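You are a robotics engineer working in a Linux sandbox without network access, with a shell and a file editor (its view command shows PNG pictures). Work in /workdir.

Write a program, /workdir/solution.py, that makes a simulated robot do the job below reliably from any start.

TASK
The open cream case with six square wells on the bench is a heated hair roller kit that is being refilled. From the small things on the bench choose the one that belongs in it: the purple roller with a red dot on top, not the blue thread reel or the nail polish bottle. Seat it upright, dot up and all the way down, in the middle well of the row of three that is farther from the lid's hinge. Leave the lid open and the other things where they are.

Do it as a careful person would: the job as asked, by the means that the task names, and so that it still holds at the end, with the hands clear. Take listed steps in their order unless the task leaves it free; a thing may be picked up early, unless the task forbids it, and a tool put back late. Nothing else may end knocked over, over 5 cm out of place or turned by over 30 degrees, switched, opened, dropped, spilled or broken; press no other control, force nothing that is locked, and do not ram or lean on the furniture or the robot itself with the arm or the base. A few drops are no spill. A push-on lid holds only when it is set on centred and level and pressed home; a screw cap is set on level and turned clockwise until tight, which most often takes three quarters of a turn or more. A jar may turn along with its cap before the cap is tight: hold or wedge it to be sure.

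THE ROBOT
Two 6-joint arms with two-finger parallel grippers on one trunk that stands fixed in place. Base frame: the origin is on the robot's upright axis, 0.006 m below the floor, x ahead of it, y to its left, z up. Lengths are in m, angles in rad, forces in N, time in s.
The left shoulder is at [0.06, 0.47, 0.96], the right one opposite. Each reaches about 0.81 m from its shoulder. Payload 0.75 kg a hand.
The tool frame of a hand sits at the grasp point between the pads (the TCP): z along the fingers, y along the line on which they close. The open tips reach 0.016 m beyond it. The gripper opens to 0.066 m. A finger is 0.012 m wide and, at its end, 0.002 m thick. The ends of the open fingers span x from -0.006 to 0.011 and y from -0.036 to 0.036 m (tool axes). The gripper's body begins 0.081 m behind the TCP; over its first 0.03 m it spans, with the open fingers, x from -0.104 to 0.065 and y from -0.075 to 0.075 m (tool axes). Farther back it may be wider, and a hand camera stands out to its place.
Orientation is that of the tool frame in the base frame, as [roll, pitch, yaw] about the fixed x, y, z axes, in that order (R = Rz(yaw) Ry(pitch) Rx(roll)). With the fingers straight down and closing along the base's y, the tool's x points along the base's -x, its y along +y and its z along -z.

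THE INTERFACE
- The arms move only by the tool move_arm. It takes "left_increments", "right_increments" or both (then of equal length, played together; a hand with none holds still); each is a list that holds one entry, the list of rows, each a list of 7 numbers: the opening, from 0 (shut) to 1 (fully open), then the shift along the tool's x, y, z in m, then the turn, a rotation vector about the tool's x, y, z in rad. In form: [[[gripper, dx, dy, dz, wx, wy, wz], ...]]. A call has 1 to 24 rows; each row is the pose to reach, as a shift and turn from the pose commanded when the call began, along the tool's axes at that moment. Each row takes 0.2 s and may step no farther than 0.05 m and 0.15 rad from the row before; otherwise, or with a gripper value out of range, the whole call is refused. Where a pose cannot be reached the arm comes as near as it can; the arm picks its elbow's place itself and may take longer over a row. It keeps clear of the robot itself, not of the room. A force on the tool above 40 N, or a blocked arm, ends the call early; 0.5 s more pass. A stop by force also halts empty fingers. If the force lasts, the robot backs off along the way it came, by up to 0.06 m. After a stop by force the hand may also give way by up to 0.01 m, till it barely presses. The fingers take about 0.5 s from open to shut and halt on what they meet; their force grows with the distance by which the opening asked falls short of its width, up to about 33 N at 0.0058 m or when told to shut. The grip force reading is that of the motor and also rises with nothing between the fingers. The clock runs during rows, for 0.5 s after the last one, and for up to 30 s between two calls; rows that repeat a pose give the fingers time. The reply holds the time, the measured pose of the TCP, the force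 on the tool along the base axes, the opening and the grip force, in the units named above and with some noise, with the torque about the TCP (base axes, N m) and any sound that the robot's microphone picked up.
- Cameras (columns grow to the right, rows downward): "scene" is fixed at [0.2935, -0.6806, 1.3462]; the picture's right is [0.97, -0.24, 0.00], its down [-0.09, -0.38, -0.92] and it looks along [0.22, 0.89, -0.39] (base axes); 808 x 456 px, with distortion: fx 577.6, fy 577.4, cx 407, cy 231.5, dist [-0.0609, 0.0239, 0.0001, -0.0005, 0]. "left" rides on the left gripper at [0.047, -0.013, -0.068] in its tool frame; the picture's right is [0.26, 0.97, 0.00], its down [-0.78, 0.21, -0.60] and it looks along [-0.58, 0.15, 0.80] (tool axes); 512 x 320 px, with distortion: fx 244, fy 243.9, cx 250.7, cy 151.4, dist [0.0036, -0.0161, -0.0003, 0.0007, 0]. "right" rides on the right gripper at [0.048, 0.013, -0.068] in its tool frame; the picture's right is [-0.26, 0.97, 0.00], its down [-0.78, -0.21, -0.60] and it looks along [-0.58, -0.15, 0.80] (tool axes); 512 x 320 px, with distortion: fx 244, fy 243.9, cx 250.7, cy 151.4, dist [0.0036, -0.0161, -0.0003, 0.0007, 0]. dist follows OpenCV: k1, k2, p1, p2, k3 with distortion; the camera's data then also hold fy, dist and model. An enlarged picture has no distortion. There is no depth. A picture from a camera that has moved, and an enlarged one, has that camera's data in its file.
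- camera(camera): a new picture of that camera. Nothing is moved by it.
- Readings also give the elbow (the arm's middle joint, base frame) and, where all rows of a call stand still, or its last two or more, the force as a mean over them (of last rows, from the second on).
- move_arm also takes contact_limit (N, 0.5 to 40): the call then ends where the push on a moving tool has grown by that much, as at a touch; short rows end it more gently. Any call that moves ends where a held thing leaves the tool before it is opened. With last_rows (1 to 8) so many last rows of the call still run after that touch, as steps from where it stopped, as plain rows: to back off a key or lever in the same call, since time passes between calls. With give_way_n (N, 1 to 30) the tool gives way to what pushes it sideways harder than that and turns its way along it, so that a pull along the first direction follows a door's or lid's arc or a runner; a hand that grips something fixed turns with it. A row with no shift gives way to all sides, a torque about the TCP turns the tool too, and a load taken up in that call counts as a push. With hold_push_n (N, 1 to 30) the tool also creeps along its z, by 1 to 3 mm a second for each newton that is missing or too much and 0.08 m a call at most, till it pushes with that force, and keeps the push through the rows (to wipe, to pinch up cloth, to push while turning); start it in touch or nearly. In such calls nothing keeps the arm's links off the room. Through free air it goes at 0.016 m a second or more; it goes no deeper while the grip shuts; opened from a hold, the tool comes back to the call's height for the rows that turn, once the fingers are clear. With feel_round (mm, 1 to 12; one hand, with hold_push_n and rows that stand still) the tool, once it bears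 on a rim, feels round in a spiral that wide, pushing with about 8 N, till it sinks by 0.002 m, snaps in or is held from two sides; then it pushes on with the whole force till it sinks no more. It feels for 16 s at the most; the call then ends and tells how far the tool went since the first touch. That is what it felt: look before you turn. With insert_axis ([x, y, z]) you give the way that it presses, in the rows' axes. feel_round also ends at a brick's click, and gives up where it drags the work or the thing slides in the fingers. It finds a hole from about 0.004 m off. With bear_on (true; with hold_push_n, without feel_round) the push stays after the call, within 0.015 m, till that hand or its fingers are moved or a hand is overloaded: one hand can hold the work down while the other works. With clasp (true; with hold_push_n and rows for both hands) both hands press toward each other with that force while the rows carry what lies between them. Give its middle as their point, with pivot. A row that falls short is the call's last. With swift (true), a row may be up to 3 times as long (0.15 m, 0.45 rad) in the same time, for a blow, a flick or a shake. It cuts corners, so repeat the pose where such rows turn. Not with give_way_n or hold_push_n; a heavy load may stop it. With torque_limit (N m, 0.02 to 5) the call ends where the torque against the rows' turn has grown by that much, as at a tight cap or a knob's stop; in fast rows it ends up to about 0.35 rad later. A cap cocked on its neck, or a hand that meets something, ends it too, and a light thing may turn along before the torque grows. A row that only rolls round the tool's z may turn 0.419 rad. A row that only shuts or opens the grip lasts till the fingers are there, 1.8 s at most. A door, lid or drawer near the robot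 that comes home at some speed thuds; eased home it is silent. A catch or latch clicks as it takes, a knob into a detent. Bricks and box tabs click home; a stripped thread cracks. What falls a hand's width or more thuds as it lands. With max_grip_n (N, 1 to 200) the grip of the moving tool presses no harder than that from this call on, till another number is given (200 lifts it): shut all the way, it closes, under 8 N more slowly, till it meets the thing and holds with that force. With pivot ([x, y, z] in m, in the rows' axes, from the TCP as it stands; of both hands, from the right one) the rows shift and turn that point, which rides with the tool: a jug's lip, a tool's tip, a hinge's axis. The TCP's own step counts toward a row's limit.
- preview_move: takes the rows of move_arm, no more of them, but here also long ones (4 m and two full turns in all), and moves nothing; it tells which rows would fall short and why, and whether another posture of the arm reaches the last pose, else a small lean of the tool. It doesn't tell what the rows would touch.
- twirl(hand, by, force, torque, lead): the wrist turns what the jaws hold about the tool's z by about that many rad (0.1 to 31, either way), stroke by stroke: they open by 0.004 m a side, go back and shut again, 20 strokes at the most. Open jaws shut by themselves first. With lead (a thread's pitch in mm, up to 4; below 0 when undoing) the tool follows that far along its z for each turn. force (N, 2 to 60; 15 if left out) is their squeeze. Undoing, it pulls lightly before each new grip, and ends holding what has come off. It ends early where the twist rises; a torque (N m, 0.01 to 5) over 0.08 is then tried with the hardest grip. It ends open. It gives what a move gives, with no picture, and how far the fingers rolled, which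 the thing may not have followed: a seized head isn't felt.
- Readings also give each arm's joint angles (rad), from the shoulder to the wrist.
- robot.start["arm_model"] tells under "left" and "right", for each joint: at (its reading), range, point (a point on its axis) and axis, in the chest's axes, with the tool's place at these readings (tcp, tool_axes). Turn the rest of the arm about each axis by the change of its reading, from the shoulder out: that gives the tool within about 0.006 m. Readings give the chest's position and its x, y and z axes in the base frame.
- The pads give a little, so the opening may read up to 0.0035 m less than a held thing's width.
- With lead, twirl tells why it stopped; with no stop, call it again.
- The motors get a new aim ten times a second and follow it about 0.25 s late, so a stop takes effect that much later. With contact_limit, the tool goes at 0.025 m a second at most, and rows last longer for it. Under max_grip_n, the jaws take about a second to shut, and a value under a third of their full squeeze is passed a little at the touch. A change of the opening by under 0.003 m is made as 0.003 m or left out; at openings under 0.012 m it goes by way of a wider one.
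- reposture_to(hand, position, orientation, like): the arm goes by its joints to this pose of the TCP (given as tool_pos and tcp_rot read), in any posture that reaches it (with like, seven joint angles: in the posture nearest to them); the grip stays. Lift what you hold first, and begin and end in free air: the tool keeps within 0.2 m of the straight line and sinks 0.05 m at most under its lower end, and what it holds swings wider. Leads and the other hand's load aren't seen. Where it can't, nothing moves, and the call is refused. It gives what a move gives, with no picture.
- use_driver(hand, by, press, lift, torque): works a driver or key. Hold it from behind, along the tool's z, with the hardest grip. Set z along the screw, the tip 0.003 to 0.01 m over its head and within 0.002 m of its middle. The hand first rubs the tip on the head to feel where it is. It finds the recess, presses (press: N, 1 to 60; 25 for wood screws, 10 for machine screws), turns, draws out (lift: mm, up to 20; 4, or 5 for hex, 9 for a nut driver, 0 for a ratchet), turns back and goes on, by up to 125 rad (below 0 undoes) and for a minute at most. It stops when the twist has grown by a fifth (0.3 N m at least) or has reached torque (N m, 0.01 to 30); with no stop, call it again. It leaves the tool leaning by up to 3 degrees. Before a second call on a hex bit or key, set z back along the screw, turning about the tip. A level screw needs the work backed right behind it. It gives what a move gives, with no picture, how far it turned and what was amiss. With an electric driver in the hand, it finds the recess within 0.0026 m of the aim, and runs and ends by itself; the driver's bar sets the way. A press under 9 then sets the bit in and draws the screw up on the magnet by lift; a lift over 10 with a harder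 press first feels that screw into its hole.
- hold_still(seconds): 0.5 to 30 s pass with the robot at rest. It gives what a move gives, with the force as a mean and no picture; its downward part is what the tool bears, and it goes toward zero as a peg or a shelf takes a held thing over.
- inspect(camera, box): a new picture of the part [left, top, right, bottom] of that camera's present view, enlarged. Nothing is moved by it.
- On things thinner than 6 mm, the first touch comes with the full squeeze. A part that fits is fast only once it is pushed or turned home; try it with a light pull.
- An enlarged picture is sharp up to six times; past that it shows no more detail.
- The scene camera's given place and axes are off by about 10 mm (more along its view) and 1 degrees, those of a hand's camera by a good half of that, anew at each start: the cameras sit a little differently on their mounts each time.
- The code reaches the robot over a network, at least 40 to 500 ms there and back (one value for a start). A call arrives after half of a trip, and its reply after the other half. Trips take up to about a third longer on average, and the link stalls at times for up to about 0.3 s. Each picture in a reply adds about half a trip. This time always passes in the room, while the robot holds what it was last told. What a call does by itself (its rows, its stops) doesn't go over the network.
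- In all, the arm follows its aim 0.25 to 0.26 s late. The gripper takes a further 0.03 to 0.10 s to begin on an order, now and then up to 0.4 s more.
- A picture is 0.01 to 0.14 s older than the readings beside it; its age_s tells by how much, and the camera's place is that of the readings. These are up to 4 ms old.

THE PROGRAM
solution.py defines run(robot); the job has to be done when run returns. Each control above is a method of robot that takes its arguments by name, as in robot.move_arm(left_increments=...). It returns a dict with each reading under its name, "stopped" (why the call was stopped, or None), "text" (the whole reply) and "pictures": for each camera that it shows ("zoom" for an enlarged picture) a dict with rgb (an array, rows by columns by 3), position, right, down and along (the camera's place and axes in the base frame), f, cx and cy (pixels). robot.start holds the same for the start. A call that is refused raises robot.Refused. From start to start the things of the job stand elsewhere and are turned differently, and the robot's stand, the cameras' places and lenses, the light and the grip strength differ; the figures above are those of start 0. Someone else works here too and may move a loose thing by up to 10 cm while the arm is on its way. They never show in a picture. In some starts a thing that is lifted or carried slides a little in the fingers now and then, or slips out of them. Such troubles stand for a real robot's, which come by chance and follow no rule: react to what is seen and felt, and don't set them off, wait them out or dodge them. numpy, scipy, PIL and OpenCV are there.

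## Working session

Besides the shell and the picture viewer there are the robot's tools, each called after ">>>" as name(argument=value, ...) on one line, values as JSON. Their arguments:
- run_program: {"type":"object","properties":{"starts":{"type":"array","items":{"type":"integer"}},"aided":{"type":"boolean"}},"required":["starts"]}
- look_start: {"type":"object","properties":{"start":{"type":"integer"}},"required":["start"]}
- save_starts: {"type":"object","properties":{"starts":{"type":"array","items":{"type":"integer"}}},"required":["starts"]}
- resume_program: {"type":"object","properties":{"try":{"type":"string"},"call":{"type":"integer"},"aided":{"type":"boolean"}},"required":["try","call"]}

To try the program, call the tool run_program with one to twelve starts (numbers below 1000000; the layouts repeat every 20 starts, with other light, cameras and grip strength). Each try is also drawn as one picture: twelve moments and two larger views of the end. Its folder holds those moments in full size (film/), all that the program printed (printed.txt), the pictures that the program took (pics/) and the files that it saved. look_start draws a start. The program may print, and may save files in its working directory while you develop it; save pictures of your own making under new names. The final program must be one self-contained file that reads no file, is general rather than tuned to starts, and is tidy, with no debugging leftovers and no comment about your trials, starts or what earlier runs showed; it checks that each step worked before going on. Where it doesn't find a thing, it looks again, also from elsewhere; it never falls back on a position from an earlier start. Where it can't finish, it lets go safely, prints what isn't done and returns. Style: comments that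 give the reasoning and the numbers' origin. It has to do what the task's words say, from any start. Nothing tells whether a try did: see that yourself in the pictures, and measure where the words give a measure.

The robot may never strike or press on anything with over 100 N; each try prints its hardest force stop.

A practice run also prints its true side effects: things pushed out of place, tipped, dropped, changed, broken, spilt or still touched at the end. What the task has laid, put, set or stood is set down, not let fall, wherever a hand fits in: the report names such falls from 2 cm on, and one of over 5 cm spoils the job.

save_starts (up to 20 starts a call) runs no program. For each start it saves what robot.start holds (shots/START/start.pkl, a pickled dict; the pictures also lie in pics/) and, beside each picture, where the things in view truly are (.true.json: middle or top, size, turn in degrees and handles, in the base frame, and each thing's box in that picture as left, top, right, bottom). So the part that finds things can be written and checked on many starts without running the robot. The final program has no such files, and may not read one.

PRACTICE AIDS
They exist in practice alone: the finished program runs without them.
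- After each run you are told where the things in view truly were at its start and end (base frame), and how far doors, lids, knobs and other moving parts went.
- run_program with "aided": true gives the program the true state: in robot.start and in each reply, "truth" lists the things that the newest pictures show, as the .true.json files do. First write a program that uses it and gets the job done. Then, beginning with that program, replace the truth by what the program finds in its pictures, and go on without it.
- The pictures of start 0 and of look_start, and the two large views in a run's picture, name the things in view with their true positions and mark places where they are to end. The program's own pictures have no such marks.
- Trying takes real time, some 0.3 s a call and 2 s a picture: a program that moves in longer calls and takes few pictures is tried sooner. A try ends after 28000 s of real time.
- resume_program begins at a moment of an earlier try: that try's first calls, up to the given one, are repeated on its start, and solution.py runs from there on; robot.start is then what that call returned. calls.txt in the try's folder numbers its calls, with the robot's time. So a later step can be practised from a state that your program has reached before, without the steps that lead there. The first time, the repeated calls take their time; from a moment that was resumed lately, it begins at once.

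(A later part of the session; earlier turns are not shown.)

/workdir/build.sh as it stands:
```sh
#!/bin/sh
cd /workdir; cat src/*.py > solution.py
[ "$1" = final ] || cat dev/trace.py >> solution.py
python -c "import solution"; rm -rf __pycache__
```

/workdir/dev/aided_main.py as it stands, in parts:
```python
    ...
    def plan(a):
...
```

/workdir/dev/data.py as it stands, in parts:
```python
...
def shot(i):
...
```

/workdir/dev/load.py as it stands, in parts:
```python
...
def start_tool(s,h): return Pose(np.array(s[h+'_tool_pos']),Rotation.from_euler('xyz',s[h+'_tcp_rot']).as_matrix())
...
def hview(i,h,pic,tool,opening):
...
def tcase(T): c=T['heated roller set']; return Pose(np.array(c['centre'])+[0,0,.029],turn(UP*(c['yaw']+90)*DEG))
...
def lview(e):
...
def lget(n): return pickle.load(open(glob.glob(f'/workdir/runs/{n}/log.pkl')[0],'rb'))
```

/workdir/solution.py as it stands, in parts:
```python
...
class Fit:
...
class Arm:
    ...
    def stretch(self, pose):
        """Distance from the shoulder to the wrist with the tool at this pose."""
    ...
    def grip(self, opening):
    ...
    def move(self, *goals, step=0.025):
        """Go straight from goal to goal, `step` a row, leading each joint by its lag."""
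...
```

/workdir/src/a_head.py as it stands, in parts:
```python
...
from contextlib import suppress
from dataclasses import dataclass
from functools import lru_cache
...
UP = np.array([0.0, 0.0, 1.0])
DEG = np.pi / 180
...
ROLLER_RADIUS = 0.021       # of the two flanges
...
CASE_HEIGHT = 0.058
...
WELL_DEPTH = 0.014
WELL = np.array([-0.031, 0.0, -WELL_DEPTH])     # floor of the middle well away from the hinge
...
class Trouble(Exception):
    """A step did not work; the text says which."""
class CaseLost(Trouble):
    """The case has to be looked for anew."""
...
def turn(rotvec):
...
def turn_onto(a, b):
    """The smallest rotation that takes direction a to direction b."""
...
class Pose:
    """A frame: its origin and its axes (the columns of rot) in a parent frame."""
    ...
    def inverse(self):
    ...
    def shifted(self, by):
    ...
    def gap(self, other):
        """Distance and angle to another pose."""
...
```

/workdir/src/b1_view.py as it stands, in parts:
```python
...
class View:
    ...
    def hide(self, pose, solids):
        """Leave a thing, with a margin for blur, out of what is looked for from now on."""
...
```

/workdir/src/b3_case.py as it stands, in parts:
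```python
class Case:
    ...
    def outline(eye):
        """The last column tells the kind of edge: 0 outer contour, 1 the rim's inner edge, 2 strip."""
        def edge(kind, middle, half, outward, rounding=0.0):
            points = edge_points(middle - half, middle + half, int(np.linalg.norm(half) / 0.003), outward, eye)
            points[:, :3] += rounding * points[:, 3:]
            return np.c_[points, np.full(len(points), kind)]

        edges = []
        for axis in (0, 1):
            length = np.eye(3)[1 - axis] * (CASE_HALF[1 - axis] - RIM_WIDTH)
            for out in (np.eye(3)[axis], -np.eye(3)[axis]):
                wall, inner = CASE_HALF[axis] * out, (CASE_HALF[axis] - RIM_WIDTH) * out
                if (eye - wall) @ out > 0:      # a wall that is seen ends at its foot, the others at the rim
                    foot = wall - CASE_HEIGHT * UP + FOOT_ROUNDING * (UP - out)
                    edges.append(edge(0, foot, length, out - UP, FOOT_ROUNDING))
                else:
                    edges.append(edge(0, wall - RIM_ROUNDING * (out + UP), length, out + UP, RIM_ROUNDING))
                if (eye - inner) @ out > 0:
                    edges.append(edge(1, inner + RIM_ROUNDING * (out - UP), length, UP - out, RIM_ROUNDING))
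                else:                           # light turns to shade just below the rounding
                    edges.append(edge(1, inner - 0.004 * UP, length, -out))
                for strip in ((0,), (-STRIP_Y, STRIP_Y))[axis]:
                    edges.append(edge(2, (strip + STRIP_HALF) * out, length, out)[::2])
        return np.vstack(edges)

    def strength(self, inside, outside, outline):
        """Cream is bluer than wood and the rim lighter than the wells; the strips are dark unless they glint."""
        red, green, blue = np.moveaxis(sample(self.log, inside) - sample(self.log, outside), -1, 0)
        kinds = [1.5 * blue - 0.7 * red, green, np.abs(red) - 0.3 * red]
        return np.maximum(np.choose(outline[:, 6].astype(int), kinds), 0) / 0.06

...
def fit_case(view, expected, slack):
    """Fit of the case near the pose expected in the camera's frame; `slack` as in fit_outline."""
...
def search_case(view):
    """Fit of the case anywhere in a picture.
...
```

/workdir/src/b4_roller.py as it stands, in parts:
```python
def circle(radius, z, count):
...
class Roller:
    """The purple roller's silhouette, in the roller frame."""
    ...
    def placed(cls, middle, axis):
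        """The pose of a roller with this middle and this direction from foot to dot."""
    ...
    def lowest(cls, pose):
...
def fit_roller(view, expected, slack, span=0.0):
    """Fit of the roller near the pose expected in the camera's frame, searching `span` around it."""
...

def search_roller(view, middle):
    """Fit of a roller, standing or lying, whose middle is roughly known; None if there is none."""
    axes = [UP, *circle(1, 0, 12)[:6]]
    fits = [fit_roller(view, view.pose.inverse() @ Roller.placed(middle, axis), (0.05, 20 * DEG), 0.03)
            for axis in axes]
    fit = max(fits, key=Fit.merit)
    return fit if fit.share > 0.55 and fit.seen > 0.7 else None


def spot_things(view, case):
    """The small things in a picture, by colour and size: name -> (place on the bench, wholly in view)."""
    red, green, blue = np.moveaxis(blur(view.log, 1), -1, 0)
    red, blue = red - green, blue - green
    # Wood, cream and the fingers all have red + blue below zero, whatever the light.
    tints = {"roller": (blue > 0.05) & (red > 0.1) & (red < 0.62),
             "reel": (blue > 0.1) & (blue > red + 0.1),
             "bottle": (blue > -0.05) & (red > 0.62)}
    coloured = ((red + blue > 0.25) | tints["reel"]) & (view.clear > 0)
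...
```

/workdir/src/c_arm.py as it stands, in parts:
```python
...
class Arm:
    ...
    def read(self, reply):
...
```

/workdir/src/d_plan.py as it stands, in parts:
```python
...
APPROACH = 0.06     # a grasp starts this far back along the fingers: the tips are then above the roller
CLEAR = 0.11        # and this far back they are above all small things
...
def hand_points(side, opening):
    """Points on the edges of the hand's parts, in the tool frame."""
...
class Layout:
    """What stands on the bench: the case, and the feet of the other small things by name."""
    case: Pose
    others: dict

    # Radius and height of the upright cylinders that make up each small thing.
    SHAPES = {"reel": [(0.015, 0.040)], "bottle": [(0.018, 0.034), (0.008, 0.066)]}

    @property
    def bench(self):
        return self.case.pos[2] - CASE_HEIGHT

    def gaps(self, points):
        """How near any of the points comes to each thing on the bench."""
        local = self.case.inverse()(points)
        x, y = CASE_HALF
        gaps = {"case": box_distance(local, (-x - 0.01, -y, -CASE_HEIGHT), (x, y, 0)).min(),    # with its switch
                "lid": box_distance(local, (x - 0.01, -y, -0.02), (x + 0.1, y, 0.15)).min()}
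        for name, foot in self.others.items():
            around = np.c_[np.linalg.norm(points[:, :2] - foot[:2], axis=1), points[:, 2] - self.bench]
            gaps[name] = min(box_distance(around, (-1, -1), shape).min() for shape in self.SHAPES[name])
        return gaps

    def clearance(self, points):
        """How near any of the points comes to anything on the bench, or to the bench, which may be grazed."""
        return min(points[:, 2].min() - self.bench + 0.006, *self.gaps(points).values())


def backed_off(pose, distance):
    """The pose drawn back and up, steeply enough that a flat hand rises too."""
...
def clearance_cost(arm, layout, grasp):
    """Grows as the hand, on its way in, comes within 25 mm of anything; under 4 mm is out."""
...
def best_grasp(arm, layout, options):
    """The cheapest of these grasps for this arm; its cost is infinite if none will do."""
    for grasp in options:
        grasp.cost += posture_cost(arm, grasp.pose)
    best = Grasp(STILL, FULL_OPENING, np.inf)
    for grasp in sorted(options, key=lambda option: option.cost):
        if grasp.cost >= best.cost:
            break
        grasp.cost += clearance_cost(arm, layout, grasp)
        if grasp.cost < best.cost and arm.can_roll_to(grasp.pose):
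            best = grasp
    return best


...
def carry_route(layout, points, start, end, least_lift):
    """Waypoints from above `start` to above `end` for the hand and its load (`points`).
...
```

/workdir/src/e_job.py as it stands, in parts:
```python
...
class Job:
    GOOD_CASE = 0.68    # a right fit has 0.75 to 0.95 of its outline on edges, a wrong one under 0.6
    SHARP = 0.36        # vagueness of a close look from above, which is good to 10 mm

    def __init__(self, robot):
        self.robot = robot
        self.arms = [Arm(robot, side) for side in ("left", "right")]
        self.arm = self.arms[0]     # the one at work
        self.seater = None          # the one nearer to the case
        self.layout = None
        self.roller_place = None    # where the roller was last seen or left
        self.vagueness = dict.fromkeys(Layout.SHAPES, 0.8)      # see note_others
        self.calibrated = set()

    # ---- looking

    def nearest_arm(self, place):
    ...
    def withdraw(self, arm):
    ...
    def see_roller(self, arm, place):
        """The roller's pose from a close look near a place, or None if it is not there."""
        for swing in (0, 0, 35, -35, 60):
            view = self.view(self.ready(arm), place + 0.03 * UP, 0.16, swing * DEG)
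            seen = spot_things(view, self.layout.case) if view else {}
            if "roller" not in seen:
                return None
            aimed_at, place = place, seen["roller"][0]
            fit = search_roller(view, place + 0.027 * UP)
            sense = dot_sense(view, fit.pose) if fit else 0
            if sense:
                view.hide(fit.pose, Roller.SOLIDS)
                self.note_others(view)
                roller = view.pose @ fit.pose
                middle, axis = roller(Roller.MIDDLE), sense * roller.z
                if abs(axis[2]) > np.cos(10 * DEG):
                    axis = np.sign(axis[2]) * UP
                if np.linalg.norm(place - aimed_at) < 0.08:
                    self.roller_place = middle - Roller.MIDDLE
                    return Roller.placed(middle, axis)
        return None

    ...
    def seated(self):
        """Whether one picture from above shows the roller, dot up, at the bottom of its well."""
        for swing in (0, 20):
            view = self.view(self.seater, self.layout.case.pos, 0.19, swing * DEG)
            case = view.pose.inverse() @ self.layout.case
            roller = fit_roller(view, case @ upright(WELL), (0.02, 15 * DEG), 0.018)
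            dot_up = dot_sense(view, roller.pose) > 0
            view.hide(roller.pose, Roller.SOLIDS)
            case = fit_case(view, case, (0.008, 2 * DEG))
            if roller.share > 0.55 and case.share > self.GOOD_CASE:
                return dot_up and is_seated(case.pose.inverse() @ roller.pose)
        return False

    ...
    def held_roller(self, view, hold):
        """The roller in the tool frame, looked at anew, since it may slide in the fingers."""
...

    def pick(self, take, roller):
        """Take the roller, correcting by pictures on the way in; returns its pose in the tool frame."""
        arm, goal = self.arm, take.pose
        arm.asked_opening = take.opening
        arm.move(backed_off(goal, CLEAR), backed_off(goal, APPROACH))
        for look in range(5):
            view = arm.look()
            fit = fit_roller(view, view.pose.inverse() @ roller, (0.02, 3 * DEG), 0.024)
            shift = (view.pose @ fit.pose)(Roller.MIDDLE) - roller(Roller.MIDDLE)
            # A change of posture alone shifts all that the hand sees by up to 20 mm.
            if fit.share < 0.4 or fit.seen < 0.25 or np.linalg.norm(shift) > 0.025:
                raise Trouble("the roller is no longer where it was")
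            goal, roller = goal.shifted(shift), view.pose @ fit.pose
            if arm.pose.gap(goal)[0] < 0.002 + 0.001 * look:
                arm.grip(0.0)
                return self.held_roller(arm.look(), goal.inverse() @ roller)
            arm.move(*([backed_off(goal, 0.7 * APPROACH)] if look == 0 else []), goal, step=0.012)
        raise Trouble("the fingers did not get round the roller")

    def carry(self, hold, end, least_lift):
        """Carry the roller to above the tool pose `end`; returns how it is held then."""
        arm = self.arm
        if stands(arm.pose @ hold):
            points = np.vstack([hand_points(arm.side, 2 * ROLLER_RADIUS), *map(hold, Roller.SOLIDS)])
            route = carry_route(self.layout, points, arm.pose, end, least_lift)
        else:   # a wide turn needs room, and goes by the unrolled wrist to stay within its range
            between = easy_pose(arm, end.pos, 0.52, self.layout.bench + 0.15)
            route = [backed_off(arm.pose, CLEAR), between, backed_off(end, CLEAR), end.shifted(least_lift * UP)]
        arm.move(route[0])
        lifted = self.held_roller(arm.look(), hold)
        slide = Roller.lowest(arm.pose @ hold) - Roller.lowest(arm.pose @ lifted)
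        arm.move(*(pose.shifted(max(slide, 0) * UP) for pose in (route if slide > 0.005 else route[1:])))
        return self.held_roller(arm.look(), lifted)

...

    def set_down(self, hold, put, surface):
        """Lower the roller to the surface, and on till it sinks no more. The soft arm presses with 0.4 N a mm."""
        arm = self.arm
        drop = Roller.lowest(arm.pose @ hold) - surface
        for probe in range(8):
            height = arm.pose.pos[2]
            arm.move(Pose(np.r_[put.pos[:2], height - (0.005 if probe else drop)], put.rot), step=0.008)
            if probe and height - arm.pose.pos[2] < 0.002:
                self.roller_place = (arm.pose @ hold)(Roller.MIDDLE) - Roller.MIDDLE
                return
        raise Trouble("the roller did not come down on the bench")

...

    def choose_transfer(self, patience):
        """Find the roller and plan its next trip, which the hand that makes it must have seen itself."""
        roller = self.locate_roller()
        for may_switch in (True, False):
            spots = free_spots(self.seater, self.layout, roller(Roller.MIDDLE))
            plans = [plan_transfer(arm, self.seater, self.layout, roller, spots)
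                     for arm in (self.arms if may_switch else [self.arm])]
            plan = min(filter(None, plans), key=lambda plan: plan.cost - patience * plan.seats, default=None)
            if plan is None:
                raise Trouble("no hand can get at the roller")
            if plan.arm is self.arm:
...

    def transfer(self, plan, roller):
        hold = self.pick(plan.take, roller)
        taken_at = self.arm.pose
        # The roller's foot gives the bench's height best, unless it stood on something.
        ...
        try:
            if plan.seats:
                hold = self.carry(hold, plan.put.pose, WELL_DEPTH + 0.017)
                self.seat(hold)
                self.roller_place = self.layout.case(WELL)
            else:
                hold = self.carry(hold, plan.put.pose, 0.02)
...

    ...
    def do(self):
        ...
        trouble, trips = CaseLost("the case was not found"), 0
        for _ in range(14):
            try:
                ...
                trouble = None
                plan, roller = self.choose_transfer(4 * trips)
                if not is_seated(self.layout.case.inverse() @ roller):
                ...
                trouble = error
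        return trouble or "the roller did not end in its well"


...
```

View /workdir/dev/a.png

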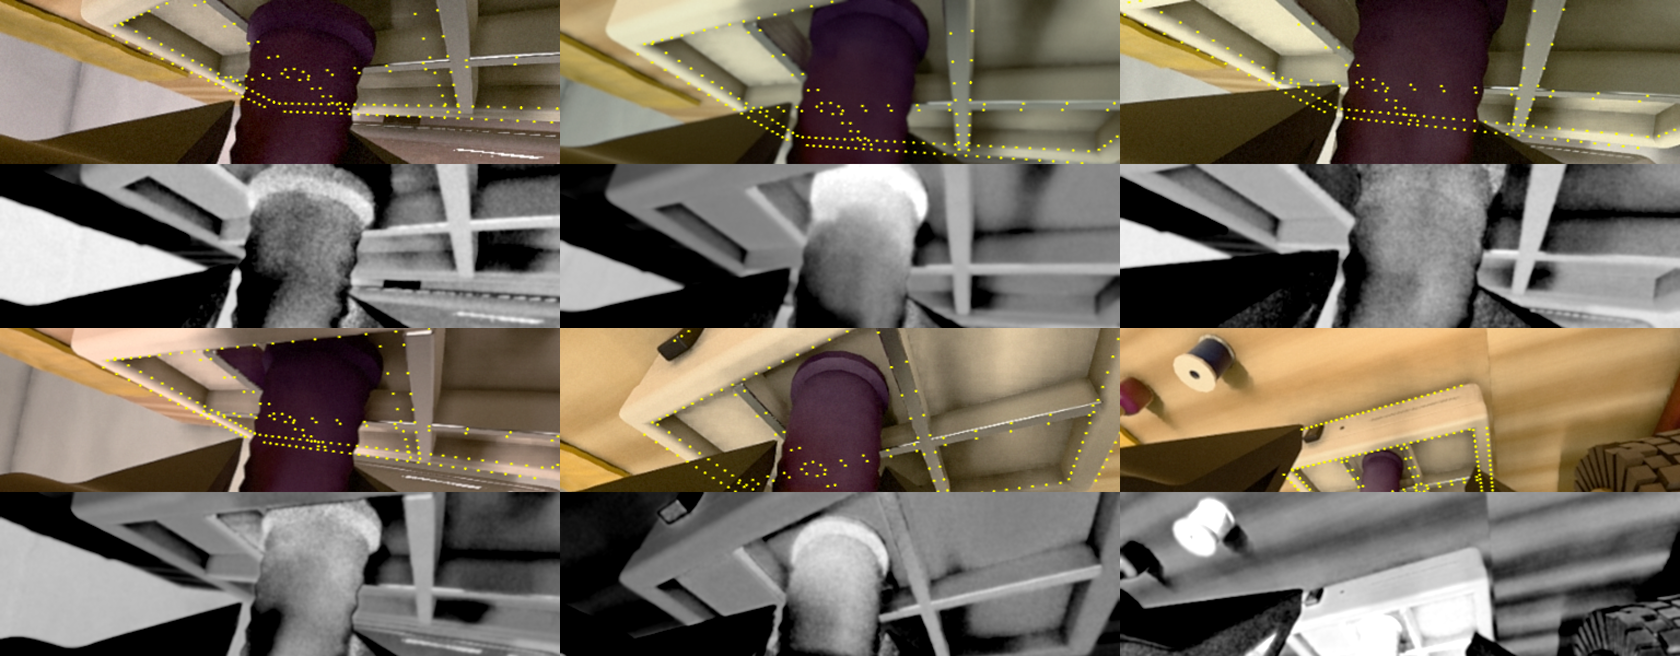

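```bash
cd /workdir && python - <<'E'
p='src/b3_case.py'; s=open(p).read()
s=s.replace('''        """Cream is bluer than wood and the rim lighter than the wells; the strips are dark unless they glint."""''','''        """Cream is bluer than wood and the rim lighter than the wells; the strips are bluer still, dark or glinting."""''')
s=s.replace('''np.abs(red) - 0.3 * red]''','''
                 np.minimum(np.abs(red) - 0.3 * red, 0.05 + 5 * (blue - red)) + 1.5 * (blue - red)]''').replace('green, \n','green,\n')
s=s.replace("length, out)[::2])","length, out))")
open(p,'w').write(s)
E
cd dev; python t16.py '00[679]*' > o1.txt & cd /workdir/dev; cat > t17.py <<'E'
from load import *
for d in sorted(glob.glob('../runs/'+sys.argv[1])):
  n=d.split('/')[-1]; L=lget(n); out=[]; T=tcase(shot(int(n.split('start')[1])%20)[1])
  for k,e in enumerate(L):
    cs=[f for f in e['fits'] if f[0]=='case']
    if not cs or e['tag'].endswith('seat'): continue
    v=lview(e); old=Pose(*cs[0][1])
    if 'seated' in e['tag']: v.hide(Pose(*e['fits'][0][1]),Roller.SOLIDS)
    f=search_case(v) if 'survey' in e['tag'] else fit_case(v,v.pose.inverse()@T,(.02,5*DEG))
    g=f.pose.gap(old); out.append('%s%d(%d)'%(e['tag'].split('/')[-1][:2],f.share*100,cs[0][2]*100)+('!%d/%.1f'%(g[0]*1000,g[1]/DEG) if g[0]>.002 or g[1]>DEG else ''))
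  print(n[2:3],n[9:],*out)
E
python t17.py '00[67]*'; wait; cat o1.txt
```

```text
6 2 su82(84) su89(93) re84(59)!60/179.3 se88(88)
6 6 su87(98) su88(90) re77(46)!297/89.0 se88(94)
7 0 su73(75) su82(84) re77(81) se78(82)!2/0.6
7 20 su73(75) su77(81) re76(81)!2/0.5 se73(81)
7 21 su81(93) su74(91) re75(83) se84(92)
7 23 su90(99) su83(91) re67(74) se85(88)
7 24 su80(79) su78(89) re77(85) se79(83)
7 25 su78(78) su85(92) re73(75)!6/1.1 se83(87)
7 27 su84(82) su88(95) re78(82) se89(93)
7 28 su81(84) su77(86) re74(77) se83(88)
7 29 su84(86) su83(85) re72(76)!2/0.5 se86(86)
7 30 su83(87) su89(89) re67(65)!4/0.2
7 31 su82(93)!3/1.4 su82(93) re80(83)
7 35 su74(75) su77(82) re72(81) se80(85)
6 2 t39 76(72)[ 4  1 -1] 66 70(79)[ 2  1 -1] 69 56 54
6 6 t24 76 74 74 71 75
7 0 t49 71(76)[ 1  0 -1] 65 63(63)[1 0 0] 58
7 20 t39 69(79)[1 1 0] 70 65 61
7 21 t34 68(78)[2 1 0] 71(84)[1 1 0] 71 68
7 23 t45 76 76 61 64
7 24 t34 67 72(78)[1 0 0] 59 59
7 25 t25 78 72 70 65
7 27 t44 77(87)[2 0 0] 72 67
7 28 t50 70(82)[ 2 -1  0] 62(79)[2 0 0] 61(78)[ 5 -7 -3] 66(78)[ 6 -7 -3] 65(77)[ 3 -6 -2] 60(73)[ 1 -6 -1] 62(73)[ 1 -6  0] 60(70)[ 1 -6 -1]
7 29 t24 76 70 68 70
7 30
7 31
7 35 t34 66(80)[2 1 0] 69 60 65
9 24 t39 73(78)[2 0 0] 66 73(75)[ 1 -1  0] 66 63
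9 25 t24 79 72 69 71
9 29 t44 77 81 76 70 67(79)[ 1 -1 -1]
9 30
9 31 t49 66(74)[ 1 -7 -1] 57(73)[ 1 -6 -1] 67(79)[ 1 -6 -1] 55(66)[ 2 -6 -1] 61(63)[ 2 -6 -1] 61(72)[ 1 -6 -1] 56(68)[ 1 -6 -1] 59(65)[-1  2  1]
9 37 t34 69(78)[1 0 0] 67 71 65
```

```bash
cd /workdir/dev; cat > t18.py <<'E'
from load import *
if sys.argv[1]=='a':
  ok,bad=[],[]
  for i in range(20):
    s,T=shot(i)
    for h in('left','right'):
        v=hview(i,h,s['pictures'][h],start_tool(s,h),.066); f=search_case(v); g=(v.pose@f.pose).gap(tcase(T))
        (ok if g[0]<.06 and g[1]<12*DEG else bad).append(int(f.share*100))
  print('ok',sorted(ok)); print('bad',sorted(bad))
else:
  rng=np.random.default_rng(0); R={0:[],1:[]}
  for d in sorted(glob.glob('../runs/00[679]*')):
    L=lget(d.split('/')[-1]); es=[e for e in L if e['tag'].endswith('seat')][:1]
    for e in es:
      ro=Pose(*max([f for f in e['fits'] if f[0]=='roller'],key=lambda f:f[2])[1]); v=lview(e); v.hide(ro,Roller.SOLIDS)
      ref=fit_case(v,Pose(*[f for f in e['fits'] if f[0]=='case'][0][1]),(.006,1.5*DEG)).pose
      for far in (0,0,0,0,1,1):
        a=rng.uniform(0,7); p=ref@Pose(np.r_[np.cos(a),np.sin(a),0]*rng.uniform(.04,.09) if far else rng.normal(size=3)*.006,turn(rng.normal(size=3)*2*DEG))
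        f=fit_case(v,p,(.01,3*DEG)); err=np.linalg.norm((f.pose.inverse()@ro).pos-(ref.inverse()@ro).pos)*1000
        R[far].append((int(err),int(f.share*100)))
  print(len(R[0]),[r for r in R[0] if r[0]>=2]); print(sorted(r[1] for r in R[1] if r[0]>3))
E
python t18.py a & python t18.py b; wait
```

```text
68 [(2, 67), (5, 67)]
[28, 32, 33, 34, 34, 35, 40, 41, 41, 42, 43, 43, 43, 43, 44, 46, 46, 47, 48, 48, 48, 48, 49, 49, 51, 51, 52, 53, 54, 58, 59, 61, 62, 63]
ok [74, 78, 78, 79, 79, 80, 80, 80, 81, 81, 81, 82, 82, 82, 83, 83, 83, 84, 87, 87]
bad [30, 31, 32, 33, 34, 36, 37, 38, 40, 42, 42, 42, 42, 43, 43, 46, 47, 47, 48, 55]
```

```bash
cd /workdir && python - <<'E'
p='src/e_job.py'; s=open(p).read()
s=s.replace('GOOD_CASE = 0.68    # a right fit has 0.75 to 0.95 of its outline on edges, a wrong one under 0.6','GOOD_CASE = 0.64    # a right fit has 0.7 to 0.9 of its outline on edges, a wrong one under 0.6')
s=s.replace('''        self.calibrated = set()

''','''        self.calibrated = set()
        self.setbacks = 0

''',1)
a=s.index('    def pick('); b=s.index('    def carry(')
s=s[:a]+'''    def pick(self, take, roller):
        """Take the roller, correcting by pictures on the way in; returns its pose in the tool frame."""
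        arm, goal = self.arm, take.pose
        arm.asked_opening = take.opening
        arm.move(backed_off(goal, CLEAR), backed_off(goal, APPROACH))
        # A large shift means that the roller was moved. If it recurs, the hand is misread in this posture.
        leeway = min(0.02 + 0.012 * self.setbacks, 0.045)
        for look in range(6):
            view = arm.look()
            fit = fit_roller(view, view.pose.inverse() @ roller, (0.02, 3 * DEG), 0.024)
            shift = (view.pose @ fit.pose)(Roller.MIDDLE) - roller(Roller.MIDDLE)
            if fit.share < 0.4 or fit.seen < 0.25 or np.linalg.norm(shift) > leeway:
                raise Trouble("the roller is no longer where it was")
            goal, roller = goal.shifted(shift), view.pose @ fit.pose
            distance = arm.pose.gap(goal)[0]
            if distance < 0.002 + 0.001 * look:
                arm.grip(0.0)
                return self.held_roller(arm.look(), goal.inverse() @ roller)
            room = take.opening / 2 - ROLLER_RADIUS
            if look < 2 and distance > 0.03 and abs(goal.inverse()(arm.pose.pos)[1]) > room:
                arm.move(backed_off(goal, APPROACH), step=0.012)
            else:
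                arm.move(*([backed_off(goal, 0.7 * APPROACH)] if distance > 0.03 else []), goal, step=0.012)
        raise Trouble("the fingers did not get round the roller")

'''+s[b:]
a=s.index('    def set_down('); b=s.index('    def choose_transfer(')
s=s[:a]+'''    def touch_down(self, pose):
        """From a pose with the roller just about down, go on till it sinks no more.

        The soft arm presses with about 0.4 N for each millimetre that it falls short.
        """
        arm = self.arm
        arm.move(pose, step=0.008)
        for _ in range(7):
            height = arm.pose.pos[2]
            arm.move(Pose(np.r_[pose.pos[:2], height - 0.005], pose.rot), step=0.008)
            if height - arm.pose.pos[2] < 0.002:
                return
        raise Trouble("the roller did not come to rest")

    def set_down(self, hold, put, surface):
        self.touch_down(put.shifted((surface - Roller.lowest(put @ hold)) * UP))
        self.roller_place = (self.arm.pose @ hold)(Roller.MIDDLE) - Roller.MIDDLE

    def seat(self, hold):
        """Steer the roller's foot to above the well, into it, and onto its floor, by roller and case in one picture."""
        def foot(slack=(0.005, 1.5 * DEG), least_share=0.5):
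            """Where the foot is seen, counted from the middle of the well's floor."""
            nonlocal hold, case
            view = arm.look()
            hold = self.held_roller(view, hold)
            view.hide(arm.mount.pose @ hold, Roller.SOLIDS)
            fit = fit_case(view, view.pose.inverse() @ case, slack)
            if fit.share > least_share:     # low, because the hand's shadow dulls the edges
                case = view.pose @ fit.pose
            return case.inverse()((arm.pose @ hold).pos) - WELL

        def pose_for(place):
            return Pose(case(WELL + place) - rot @ hold.pos, rot)

        arm, case = self.arm, self.layout.case
        foot((0.01, 3 * DEG), 0.5 if self.setbacks > 1 else 0.58)
        if case is self.layout.case:
            raise CaseLost("the well is not where it was")
        # The roller has 6.5 mm of play. If it comes down on a divider even so, it is tried a little to each side.
        for aim in np.vstack([np.zeros((2, 3)), circle(0.006, 0, 4)]):
            rot = turn_onto((arm.pose @ hold).z, case.z) @ arm.pose.rot
            for look in range(5):
                above = pose_for(aim + (WELL_DEPTH + 0.009) * UP)
                rise = above.pos[2] - arm.pose.pos[2]
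                arm.move(*([arm.pose.shifted(rise * UP)] if rise > 0.005 else []), above, step=0.008)
                if np.abs(foot() - aim)[:2].max() < 0.002 + 0.0005 * look:
                    break
            arm.move(pose_for(aim + 0.004 * UP), step=0.008)
            if foot()[2] < WELL_DEPTH - 0.003:
                self.touch_down(pose_for(aim))
                if foot()[2] < 0.005:
                    self.roller_place = self.layout.case(WELL)
                    return
        raise Trouble("the roller did not go down into the well")

'''+s[b:]
s=s.replace('''                self.seat(hold)
                self.roller_place = self.layout.case(WELL)
''','''                self.seat(hold)
''').replace('WELL_DEPTH + 0.017','WELL_DEPTH + 0.02')
s=s.replace('''        hold = self.pick(plan.take, roller)
''','''        self.layout.failed_grasps.append(plan.take.pose)
        hold = self.pick(plan.take, roller)
        self.layout.failed_grasps.clear()
''')
a=s.index('                plan, roller = self.choose_transfer(4'); b=s.index('        return trouble or')
s=s[:a]+'''                if self.seated():
                    self.withdraw(self.seater)
                    return None
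                self.transfer(*self.choose_transfer(4 * trips))
                trips += 1
            except (Trouble, self.robot.Refused) as error:
                print(f"Starting over: {error}.")
                trouble = error
                self.setbacks += 1
'''+s[b:]
s=s.replace('for _ in range(14):','for _ in range(16):')
s=s.replace('''        for swing in (0, 20):
            view = self.view(self.seater, self.layout.case.pos, 0.19, swing * DEG)
''','''        if self.roller_place is None or np.linalg.norm((self.roller_place - self.layout.case(WELL))[:2]) > 0.035:
            return False
        for swing in (0, 20):
            view = self.view(self.seater, self.layout.case.pos, 0.19, swing * DEG)
            if view is None:
                continue
''')
s=s.replace('''if abs(axis[2]) > np.cos(10 * DEG):''','''if abs(axis[2]) > np.cos(13 * DEG):     # less lean than that is the hand's misreading''')
open(p,'w').write(s)

p='src/b4_roller.py'; s=open(p).read()
a=s.index('def search_roller'); b=s.index('def spot_things')
s=s[:a]+'''def search_roller(view, middle):
    """Fit of a roller, standing or lying, seen roughly toward a point over the bench; None if there is none."""
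    to_camera = view.pose.pos - middle
    on_case = middle + (CASE_HEIGHT - WELL_DEPTH / 2) / to_camera[2] * to_camera
    fits = [fit_roller(view, view.pose.inverse() @ Roller.placed(place, axis), (0.05, 20 * DEG), 0.03)
            for place in (middle, on_case) for axis in (UP, *circle(1, 0, 12)[:6])]
    fit = max(fits, key=Fit.merit)
    return fit if fit.share > 0.55 and fit.seen > 0.7 else None


'''+s[b:]
open(p,'w').write(s)

p='src/d_plan.py'; s=open(p).read()
s=s.replace('''    others: dict

''','''    others: dict
    failed_grasps: list = field(default_factory=list)

''')
s=s.replace('''        grasp.cost += clearance_cost(arm, layout, grasp)
''','''        grasp.cost += clearance_cost(arm, layout, grasp)
        # A grasp may fail once by chance; from the second time on, others are preferred.
        failures = sum(np.all(np.less(grasp.pose.gap(pose), (0.02, 15 * DEG))) for pose in layout.failed_grasps)
        grasp.cost += 10 * max(failures - 1, 0)
''')
open(p,'w').write(s)
p='src/a_head.py'; s=open(p).read(); s=s.replace('import dataclass','import dataclass, field'); open(p,'w').write(s)
E
cat > dev/drop.py <<'E'

# ---- dev harness: lets the roller go on purpose, to practise recovery
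_carry=Job.carry; _DONE=[]
def _drop(self,hold,end,least_lift):
    arm=self.arm
    if _DONE: return _carry(self,hold,end,least_lift)
    rng=np.random.default_rng(int(abs(arm.pose.pos[0])*1e6)%1000)
    if least_lift<.025 and rng.uniform()<.3: return _carry(self,hold,end,least_lift)
    _DONE.append(1)
    pts=np.vstack([hand_points(arm.side,.042),*map(hold,Roller.SOLIDS)]); rt=carry_route(self.layout,pts,arm.pose,end,least_lift)
    k=rng.integers(1,len(rt)); arm.move(*rt[:k+1])
    if Roller.lowest(arm.pose@hold)<self.layout.bench+.045:
        for _ in range(200):
            a=rng.uniform(0,7); g=Pose(arm.pose.pos,turn(np.r_[np.cos(a),np.sin(a),0]*42*DEG)@arm.pose.rot)
            if arm.stretch(g)<.58 and self.layout.clearance(g(pts))>.012: arm.move(g); break
    arm.grip(.066); arm.robot.hold_still(seconds=1)
    raise Trouble('dropped on purpose at %d/%d'%(k,len(rt)))
Job.carry=_drop
E
./build.sh; cat dev/drop.py >> solution.py
```

```text
(no output)
```

>>> run_program(starts=[30,1,2,3,8,13])

```text
start 30: the program ran to its end; ended at 198 s after 93 calls; force stops 0; side effects: none; picture: runs/010_start30/film.png
truly, at the start (base frame, m): hair roller middle [0.622, -0.095, 0.873], turned -131.0 degrees; roller set front middle well top [0.51, 0.091, 0.885], turned -88.0 degrees; thread reel middle [0.385, -0.024, 0.861], turned -178.0 degrees; roller set switch middle [0.471, 0.029, 0.867], turned to -0.0 degrees (shut 0.0, open 16.0); lid middle [0.39, -0.134, 0.891], turned -178.0 degrees; heated roller set middle [0.541, 0.092, 0.87], turned -88.0 degrees; polishing brush middle [0.552, 0.308, 0.966], turned to 0.0 degrees (shut 0.0, open 360.0); nail polish bottle middle [0.39, -0.134, 0.858], turned -178.0 degrees; shoe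 polisher switch middle [0.47, 0.43, 0.941], turned to -0.0 degrees (shut 0.0, open 16.0); heated roller set lid middle [0.669, 0.097, 0.967], turned to 97.3 degrees (shut 0.0, open 100.0); locker three door middle [0.559, 0.077, 1.425], turned to 0.0 degrees (shut 0.0, open 88.0)
truly, at the end (base frame, m): hair roller middle [0.512, 0.091, 0.917], turned -108.0 degrees; roller set front middle well top [0.51, 0.091, 0.885], turned -88.0 degrees; lid middle [0.39, -0.134, 0.891], turned -178.0 degrees; shoe polisher switch middle [0.47, 0.43, 0.941], turned to -0.0 degrees (shut 0.0, open 16.0); nail polish bottle middle [0.39, -0.134, 0.858], turned -178.0 degrees; polishing brush middle [0.552, 0.308, 0.966], turned to 0.0 degrees (shut 0.0, open 360.0); shoe polisher middle [0.55, 0.378, 0.958], turned -88.0 degrees; thread reel middle [0.385, -0.024, 0.861], turned -178.0 degrees; shoe duster middle [0.522, -0.266, 0.844], its own corners [[0.648, -0.186, 0.846], [0.392, -0.204, 0.844], [0.397, -0.336, 0.844], [0.653, -0.318, 0.846]], 100% lying open; roller set switch middle [0.471, 0.029, 0.867], turned to -0.0 degrees (shut 0.0, open 16.0); heated roller set middle [0.541, 0.092, 0.87], turned -88.0 degrees; valet bench left top drawer middle [0.456, 0.471, 0.698], slid to 0.0 (shut 0.0, open 0.32); heated roller set lid middle [0.669, 0.097, 0.967], turned to 97.4 degrees (shut 0.0, open 100.0)
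truly, parts that move: roller set switch turns from 0 (shut) to 16 (open) degrees: -0 at the start, -0 to -0 on the way, -0 at the end; polishing brush turns from 0 (shut) to 360 (open) degrees: 0 at the start, 0 to 0 on the way, 0 at the end; shoe polisher switch turns from 0 (shut) to 16 (open) degrees: -0 at the start, -0 to -0 on the way, -0 at the end; heated roller set lid turns from 0 (shut) to 100 (open) degrees: 97.3 at the start, 97.3 to 97.4 on the way, 97.4 at the end; locker three door turns from 0 (shut) to 88 (open) degrees: 0 at the start, 0 to 0 on the way, 0 at the end; locker two door turns from 0 (shut) to 88 (open) degrees: 0 at the start, 0 to 0 on the way, 0 at the end; locker four door turns from 0 (shut) to 88 (open) degrees: 0 at the start, 0 to 0 on the way, 0 at the end; valet bench left top drawer slides from 0 (shut) to 320 (open) mm: 0 at the start, 0 to 0 on the way, 0 at the end
Starting over: the roller is no longer where it was.
Starting over: dropped on purpose at 1/14.
The roller is seated in the front middle well.

start 1: the program ran to its end; ended at 123 s after 68 calls; force stops 0; side effects: none; picture: runs/010_start1/film.png
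truly, at the start (base frame, m): hair roller middle [0.458, -0.091, 0.886], turned 73.0 degrees; roller set front middle well top [0.527, 0.12, 0.898], turned -89.0 degrees; lid middle [0.403, -0.104, 0.905], turned -178.0 degrees; nail polish bottle middle [0.403, -0.104, 0.871], turned -178.0 degrees; thread reel middle [0.4, 0.006, 0.874], turned -178.0 degrees; roller set switch middle [0.486, 0.059, 0.88], turned to -0.0 degrees (shut 0.0, open 16.0); polishing brush middle [0.572, 0.336, 0.979], turned to 0.0 degrees (shut 0.0, open 360.0); heated roller set middle [0.557, 0.12, 0.883], turned -89.0 degrees; shoe duster middle [0.534, -0.237, 0.857], its own corners [[0.661, -0.159, 0.859], [0.405, -0.174, 0.857], [0.408, -0.306, 0.858], [0.664, -0.291, 0.859]], 100% lying open; shoe polisher switch middle [0.491, 0.459, 0.954], turned to -0.0 degrees (shut 0.0, open 16.0); heated roller set lid middle [0.68, 0.124, 0.984], turned to 92.7 degrees (shut 0.0, open 100.0); locker three door middle [0.576, 0.105, 1.438], turned to 0.0 degrees (shut 0.0, open 88.0); shoe polisher middle [0.57, 0.406, 0.971], turned -88.0 degrees
truly, at the end (base frame, m): hair roller middle [0.528, 0.119, 0.93], turned 94.0 degrees; roller set front middle well top [0.527, 0.12, 0.898], turned -89.0 degrees; lid middle [0.403, -0.104, 0.905], turned -178.0 degrees; shoe polisher switch middle [0.491, 0.459, 0.954], turned to -0.0 degrees (shut 0.0, open 16.0); nail polish bottle middle [0.403, -0.104, 0.871], turned -178.0 degrees; polishing brush middle [0.572, 0.336, 0.979], turned to 0.0 degrees (shut 0.0, open 360.0); shoe polisher middle [0.57, 0.406, 0.971], turned -88.0 degrees; shoe duster middle [0.534, -0.237, 0.857], its own corners [[0.661, -0.159, 0.859], [0.405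, -0.174, 0.857], [0.408, -0.306, 0.858], [0.664, -0.291, 0.859]], 100% lying open; thread reel middle [0.4, 0.006, 0.874], turned -178.0 degrees; roller set switch middle [0.486, 0.059, 0.88], turned to -0.0 degrees (shut 0.0, open 16.0); heated roller set middle [0.557, 0.12, 0.883], turned -89.0 degrees; heated roller set lid middle [0.68, 0.124, 0.984], turned to 92.7 degrees (shut 0.0, open 100.0)
truly, parts that move: roller set switch turns from 0 (shut) to 16 (open) degrees: -0 at the start, -0 to -0 on the way, -0 at the end; polishing brush turns from 0 (shut) to 360 (open) degrees: 0 at the start, 0 to 0 on the way, 0 at the end; shoe polisher switch turns from 0 (shut) to 16 (open) degrees: -0 at the start, -0 to -0 on the way, -0 at the end; heated roller set lid turns from 0 (shut) to 100 (open) degrees: 92.7 at the start, 92.7 to 92.7 on the way, 92.7 at the end; locker three door turns from 0 (shut) to 88 (open) degrees: 0 at the start, 0 to 0 on the way, 0 at the end; locker four door turns from 0 (shut) to 88 (open) degrees: 0 at the start, 0 to 0 on the way, 0 at the end
Starting over: the roller is no longer where it was.
Starting over: dropped on purpose at 1/13.
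The roller is seated in the front middle well.

start 2: the program ran to its end; ended at 399 s after 171 calls; force stops 9, the hardest at 40 N; side effects: none; picture: runs/010_start2/film.png
truly, at the start (base frame, m): hair roller middle [0.615, -0.139, 0.873], turned 8.0 degrees; roller set front middle well top [0.505, 0.104, 0.885], turned -91.0 degrees; lid middle [0.37, -0.113, 0.891], turned 179.0 degrees; nail polish bottle middle [0.37, -0.113, 0.858], turned 179.0 degrees; thread reel middle [0.373, -0.003, 0.861], turned 179.0 degrees; shoe duster middle [0.495, -0.252, 0.844], its own corners [[0.625, -0.181, 0.846], [0.368, -0.183, 0.844], [0.365, -0.315, 0.844], [0.622, -0.313, 0.846]], 100% lying open; roller set switch middle [0.461, 0.045, 0.867], turned to -0.0 degrees (shut 0.0, open 16.0); heated roller set middle [0.535, 0.104, 0.87], turned -91.0 degrees; polishing brush middle [0.56, 0.318, 0.966], turned to 0.0 degrees (shut 0.0, open 360.0); heated roller set lid middle [0.654, 0.101, 0.974], turned to 89.5 degrees (shut 0.0, open 100.0); shoe polisher switch middle [0.486, 0.445, 0.941], turned to -0.0 degrees (shut 0.0, open 16.0); locker four door middle [0.547, -0.173, 1.424], turned to 0.0 degrees (shut 0.0, open 88.0); locker three door middle [0.553, 0.087, 1.424], turned to 0.0 degrees (shut 0.0, open 88.0)
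truly, at the end (base frame, m): hair roller middle [0.512, 0.156, 0.914], turned -8.0 degrees; roller set front middle well top [0.505, 0.104, 0.885], turned -91.0 degrees; polishing brush middle [0.55, 0.352, 0.966], turned to 219.8 degrees (shut 0.0, open 360.0); heated roller set middle [0.535, 0.104, 0.87], turned -91.0 degrees; heated roller set lid middle [0.654, 0.101, 0.974], turned to 89.5 degrees (shut 0.0, open 100.0); roller set switch middle [0.461, 0.045, 0.867], turned to -0.0 degrees (shut 0.0, open 16.0); lid middle [0.37, -0.113, 0.891], turned 179.0 degrees; nail polish bottle middle [0.37, -0.113, 0.858], turned 179.0 degrees; shoe polisher switch middle [0.47, 0.475, 0.941], turned to -0.0 degrees (shut 0.0, open 16.0); thread reel middle [0.373, -0.003, 0.861], turned 179.0 degrees; shoe polisher middle [0.549, 0.422, 0.957], turned -89.0 degrees; heated roller set cord middle [0.667, 0.021, 0.851]; shoe duster middle [0.495, -0.252, 0.844], its own corners [[0.625, -0.181, 0.846], [0.368, -0.183, 0.844], [0.365, -0.315, 0.844], [0.622, -0.313, 0.846]], 100% lying open; heated roller set plug middle [0.761, 0.064, 0.858], turned -66.0 degrees; valet bench left top drawer middle [0.474, 0.487, 0.698], slid to 0.0 (shut 0.0, open 0.32); shoe polisher cord middle [0.739, 0.528, 0.858]
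truly, parts that move: roller set switch turns from 0 (shut) to 16 (open) degrees: -0 at the start, -0 to -0 on the way, -0 at the end; polishing brush turns from 0 (shut) to 360 (open) degrees: 0 at the start, -13 to 219.8 on the way, 219.8 at the end; heated roller set lid turns from 0 (shut) to 100 (open) degrees: 89.5 at the start, 89.5 to 89.5 on the way, 89.5 at the end; shoe polisher switch turns from 0 (shut) to 16 (open) degrees: -0 at the start, -0 to -0 on the way, -0 at the end; locker four door turns from 0 (shut) to 88 (open) degrees: 0 at the start, 0 to 0 on the way, 0 at the end; locker three door turns from 0 (shut) to 88 (open) degrees: 0 at the start, 0 to 0 on the way, 0 at the end; locker two door turns from 0 (shut) to 88 (open) degrees: 0 at the start, 0 to 0 on the way, 0 at the end; valet bench left top drawer slides from 0 (shut) to 320 (open) mm: 0 at the start, 0 to 0 on the way, 0 at the end
arting over: the roller is no longer where it was.
Starting over: dropped on purpose at 11/13.
Starting over: the left arm stopped in row 16 (left hand): the force on the tool passed its limit at 40 N (the readings are from after the stop); the commanded pose is now the measured one.
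Starting over: the left arm stopped in row 16 (left hand): the force on the tool passed its limit at 40 N (the readings are from after the stop); the commanded pose is now the measured one.
Starting over: the left arm stopped in row 17 (left hand): the force on the tool passed its limit at 40 N (the readings are from after the stop); the commanded pose is now the measured one.
Starting over: the left arm stopped in row 16 (left hand): the force on the tool passed its limit at 40 N (the readings are from after the stop); the commanded pose is now the measured one.
Starting over: the left arm stopped in row 17 (left hand): the arm was blocked (hand on something outside); the commanded pose is now the measured one.
Starting over: the left arm stopped in row 17 (left hand): the arm was blocked (hand on something outside); the commanded pose is now the measured one.
Starting over: the left arm stopped in row 14 (left hand): the force on the tool passed its limit at 40 N (the readings are from after the stop); the commanded pose is now the measured one.
Starting over: the left arm stopped in row 13 (left hand): the force on the tool passed its limit at 40 N (the readings are from after the stop); the commanded pose is now the measured one.
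Starting over: the roller is no longer where it was.
Starting over: the left arm stopped in row 12 (left hand): the force on the tool passed its limit at 40 N (the readings are from after the stop); the commanded pose is now the measured one.
Starting over: the left arm stopped in row 17 (left hand): the force on the tool passed its limit at 40 N (the readings are from after the stop); the commanded pose is now the measured one.
Starting over: the left arm stopped in row 12 (left hand): the force on the tool passed its limit at 40 N (the readings are from after the stop); the commanded pose is now the measured one.
Starting over: the left arm stopped in row 18 (left hand): the arm was blocked (hand on something outside); the commanded pose is now the measured one.
Not done: the roller is not seated in its well (the left arm stopped in row 18 (left hand): the arm was blocked (hand on something outside); the commanded pose is now the measured one).

start 3: the program ran to its end; ended at 106 s after 57 calls; force stops 0; side effects: none; picture: runs/010_start3/film.png
truly, at the start (base frame, m): hair roller middle [0.518, 0.008, 0.889], turned -43.0 degrees; roller set front middle well top [0.572, 0.156, 0.901], turned -84.0 degrees; thread reel middle [0.455, 0.033, 0.877], turned -174.0 degrees; roller set switch middle [0.537, 0.092, 0.883], turned to -0.0 degrees (shut 0.0, open 16.0); lid middle [0.466, -0.076, 0.908], turned -174.0 degrees; heated roller set middle [0.603, 0.159, 0.886], turned -84.0 degrees; polishing brush middle [0.601, 0.375, 0.982], turned to 0.0 degrees (shut 0.0, open 360.0); nail polish bottle middle [0.466, -0.076, 0.874], turned -174.0 degrees; shoe polisher switch middle [0.511, 0.491, 0.957], turned to -0.0 degrees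 (shut 0.0, open 16.0); heated roller set lid middle [0.727, 0.172, 0.986], turned to 94.2 degrees (shut 0.0, open 100.0)
truly, at the end (base frame, m): hair roller middle [0.575, 0.154, 0.933], turned -97.0 degrees; roller set front middle well top [0.572, 0.156, 0.901], turned -84.0 degrees; shoe polisher switch middle [0.511, 0.491, 0.957], turned to -0.0 degrees (shut 0.0, open 16.0); polishing brush middle [0.601, 0.375, 0.982], turned to 0.0 degrees (shut 0.0, open 360.0); lid middle [0.466, -0.076, 0.908], turned -174.0 degrees; nail polish bottle middle [0.466, -0.076, 0.874], turned -174.0 degrees; shoe polisher middle [0.594, 0.445, 0.974], turned -84.0 degrees; roller set switch middle [0.537, 0.092, 0.883], turned to -0.0 degrees (shut 0.0, open 16.0); thread reel middle [0.455, 0.033, 0.877], turned -174.0 degrees; heated roller set middle [0.603, 0.159, 0.886], turned -84.0 degrees; shoe duster middle [0.607, -0.199, 0.86], its own corners [[0.727, -0.112, 0.862], [0.473, -0.146, 0.86], [0.486, -0.278, 0.861], [0.741, -0.243, 0.862]], 100% lying open; heated roller set lid middle [0.727, 0.172, 0.986], turned to 94.3 degrees (shut 0.0, open 100.0)
truly, parts that move: roller set switch turns from 0 (shut) to 16 (open) degrees: -0 at the start, -0 to -0 on the way, -0 at the end; polishing brush turns from 0 (shut) to 360 (open) degrees: 0 at the start, 0 to 0 on the way, 0 at the end; shoe polisher switch turns from 0 (shut) to 16 (open) degrees: -0 at the start, -0 to -0 on the way, -0 at the end; heated roller set lid turns from 0 (shut) to 100 (open) degrees: 94.2 at the start, 94.2 to 94.3 on the way, 94.3 at the end; locker three door turns from 0 (shut) to 88 (open) degrees: 0 at the start, 0 to 0 on the way, 0 at the end
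Starting over: dropped on purpose at 3/11.
The roller is seated in the front middle well.

start 8: the program ran to its end; ended at 159 s after 83 calls; force stops 0; side effects: none; picture: runs/010_start8/film.png
truly, at the start (base frame, m): hair roller middle [0.59, -0.112, 0.875], turned 164.0 degrees; roller set front middle well top [0.542, 0.125, 0.887], turned -85.0 degrees; thread reel middle [0.422, 0.004, 0.863], turned -175.0 degrees; roller set switch middle [0.505, 0.061, 0.869], turned to -0.0 degrees (shut 0.0, open 16.0); lid middle [0.432, -0.106, 0.893], turned -175.0 degrees; nail polish bottle middle [0.432, -0.106, 0.86], turned -175.0 degrees; heated roller set middle [0.572, 0.127, 0.872], turned -85.0 degrees; polishing brush middle [0.573, 0.343, 0.968], turned to 0.0 degrees (shut 0.0, open 360.0); shoe polisher switch middle [0.485, 0.461, 0.943], turned to -0.0 degrees (shut 0.0, open 16.0)
truly, at the end (base frame, m): hair roller middle [0.541, 0.124, 0.919], turned -41.0 degrees; roller set front middle well top [0.542, 0.125, 0.887], turned -85.0 degrees; shoe polisher switch middle [0.485, 0.461, 0.943], turned to -0.0 degrees (shut 0.0, open 16.0); lid middle [0.432, -0.106, 0.893], turned -175.0 degrees; polishing brush middle [0.573, 0.343, 0.968], turned to 0.0 degrees (shut 0.0, open 360.0); nail polish bottle middle [0.432, -0.106, 0.86], turned -175.0 degrees; shoe polisher middle [0.567, 0.413, 0.96], turned -85.0 degrees; thread reel middle [0.422, 0.004, 0.863], turned -175.0 degrees; roller set switch middle [0.505, 0.061, 0.869], turned to -0.0 degrees (shut 0.0, open 16.0); heated roller set middle [0.572, 0.127, 0.872], turned -85.0 degrees; shoe duster middle [0.57, -0.231, 0.846], its own corners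 [[0.693, -0.146, 0.848], [0.437, -0.176, 0.846], [0.448, -0.308, 0.846], [0.704, -0.277, 0.848]], 100% lying open; heated roller set lid middle [0.703, 0.139, 0.966], turned to 100.0 degrees (shut 0.0, open 100.0); valet bench left top drawer middle [0.469, 0.501, 0.7], slid to 0.0 (shut 0.0, open 0.32)
truly, parts that move: roller set switch turns from 0 (shut) to 16 (open) degrees: -0 at the start, -0 to -0 on the way, -0 at the end; polishing brush turns from 0 (shut) to 360 (open) degrees: 0 at the start, 0 to 0 on the way, 0 at the end; shoe polisher switch turns from 0 (shut) to 16 (open) degrees: -0 at the start, -0 to -0 on the way, -0 at the end; heated roller set lid turns from 0 (shut) to 100 (open) degrees: 100 at the start, 100 to 100 on the way, 100 at the end; valet bench left top drawer slides from 0 (shut) to 320 (open) mm: 0 at the start, 0 to 0 on the way, 0 at the end
Starting over: dropped on purpose at 3/4.
The roller is seated in the front middle well.

start 13: the program ran to its end; ended at 115 s after 60 calls; force stops 0; side effects: none; picture: runs/010_start13/film.png
truly, at the start (base frame, m): hair roller middle [0.582, -0.15, 0.881], turned -167.0 degrees; roller set front middle well top [0.567, 0.051, 0.893], turned -96.0 degrees; thread reel middle [0.426, -0.044, 0.869], turned 174.0 degrees; roller set switch middle [0.518, -0.004, 0.875], turned to -0.0 degrees (shut 0.0, open 16.0); lid middle [0.414, -0.153, 0.899], turned 174.0 degrees; nail polish bottle middle [0.414, -0.153, 0.866], turned 174.0 degrees; heated roller set middle [0.597, 0.047, 0.878], turned -96.0 degrees; polishing brush middle [0.641, 0.259, 0.974], turned to 0.0 degrees (shut 0.0, open 360.0)
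truly, at the end (base frame, m): hair roller middle [0.568, 0.049, 0.925], turned -134.0 degrees; roller set front middle well top [0.567, 0.051, 0.893], turned -96.0 degrees; lid middle [0.414, -0.153, 0.899], turned 174.0 degrees; nail polish bottle middle [0.414, -0.153, 0.866], turned 174.0 degrees; shoe duster middle [0.525, -0.303, 0.852], its own corners [[0.662, -0.244, 0.854], [0.405, -0.223, 0.852], [0.39, -0.355, 0.853], [0.647, -0.375, 0.854]], 100% lying open; thread reel middle [0.426, -0.044, 0.869], turned 174.0 degrees; polishing brush middle [0.641, 0.259, 0.974], turned to 0.0 degrees (shut 0.0, open 360.0); shoe polisher middle [0.649, 0.328, 0.966], turned -96.0 degrees; roller set switch middle [0.518, -0.004, 0.875], turned to -0.0 degrees (shut 0.0, open 16.0); heated roller set middle [0.597, 0.047, 0.878], turned -96.0 degrees
truly, parts that move: roller set switch turns from 0 (shut) to 16 (open) degrees: -0 at the start, -0 to -0 on the way, -0 at the end; polishing brush turns from 0 (shut) to 360 (open) degrees: 0 at the start, 0 to 0 on the way, 0 at the end; heated roller set lid turns from 0 (shut) to 100 (open) degrees: 96.6 at the start, 96.6 to 96.6 on the way, 96.6 at the end
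Starting over: dropped on purpose at 10/14.
The roller is seated in the front middle well.
```

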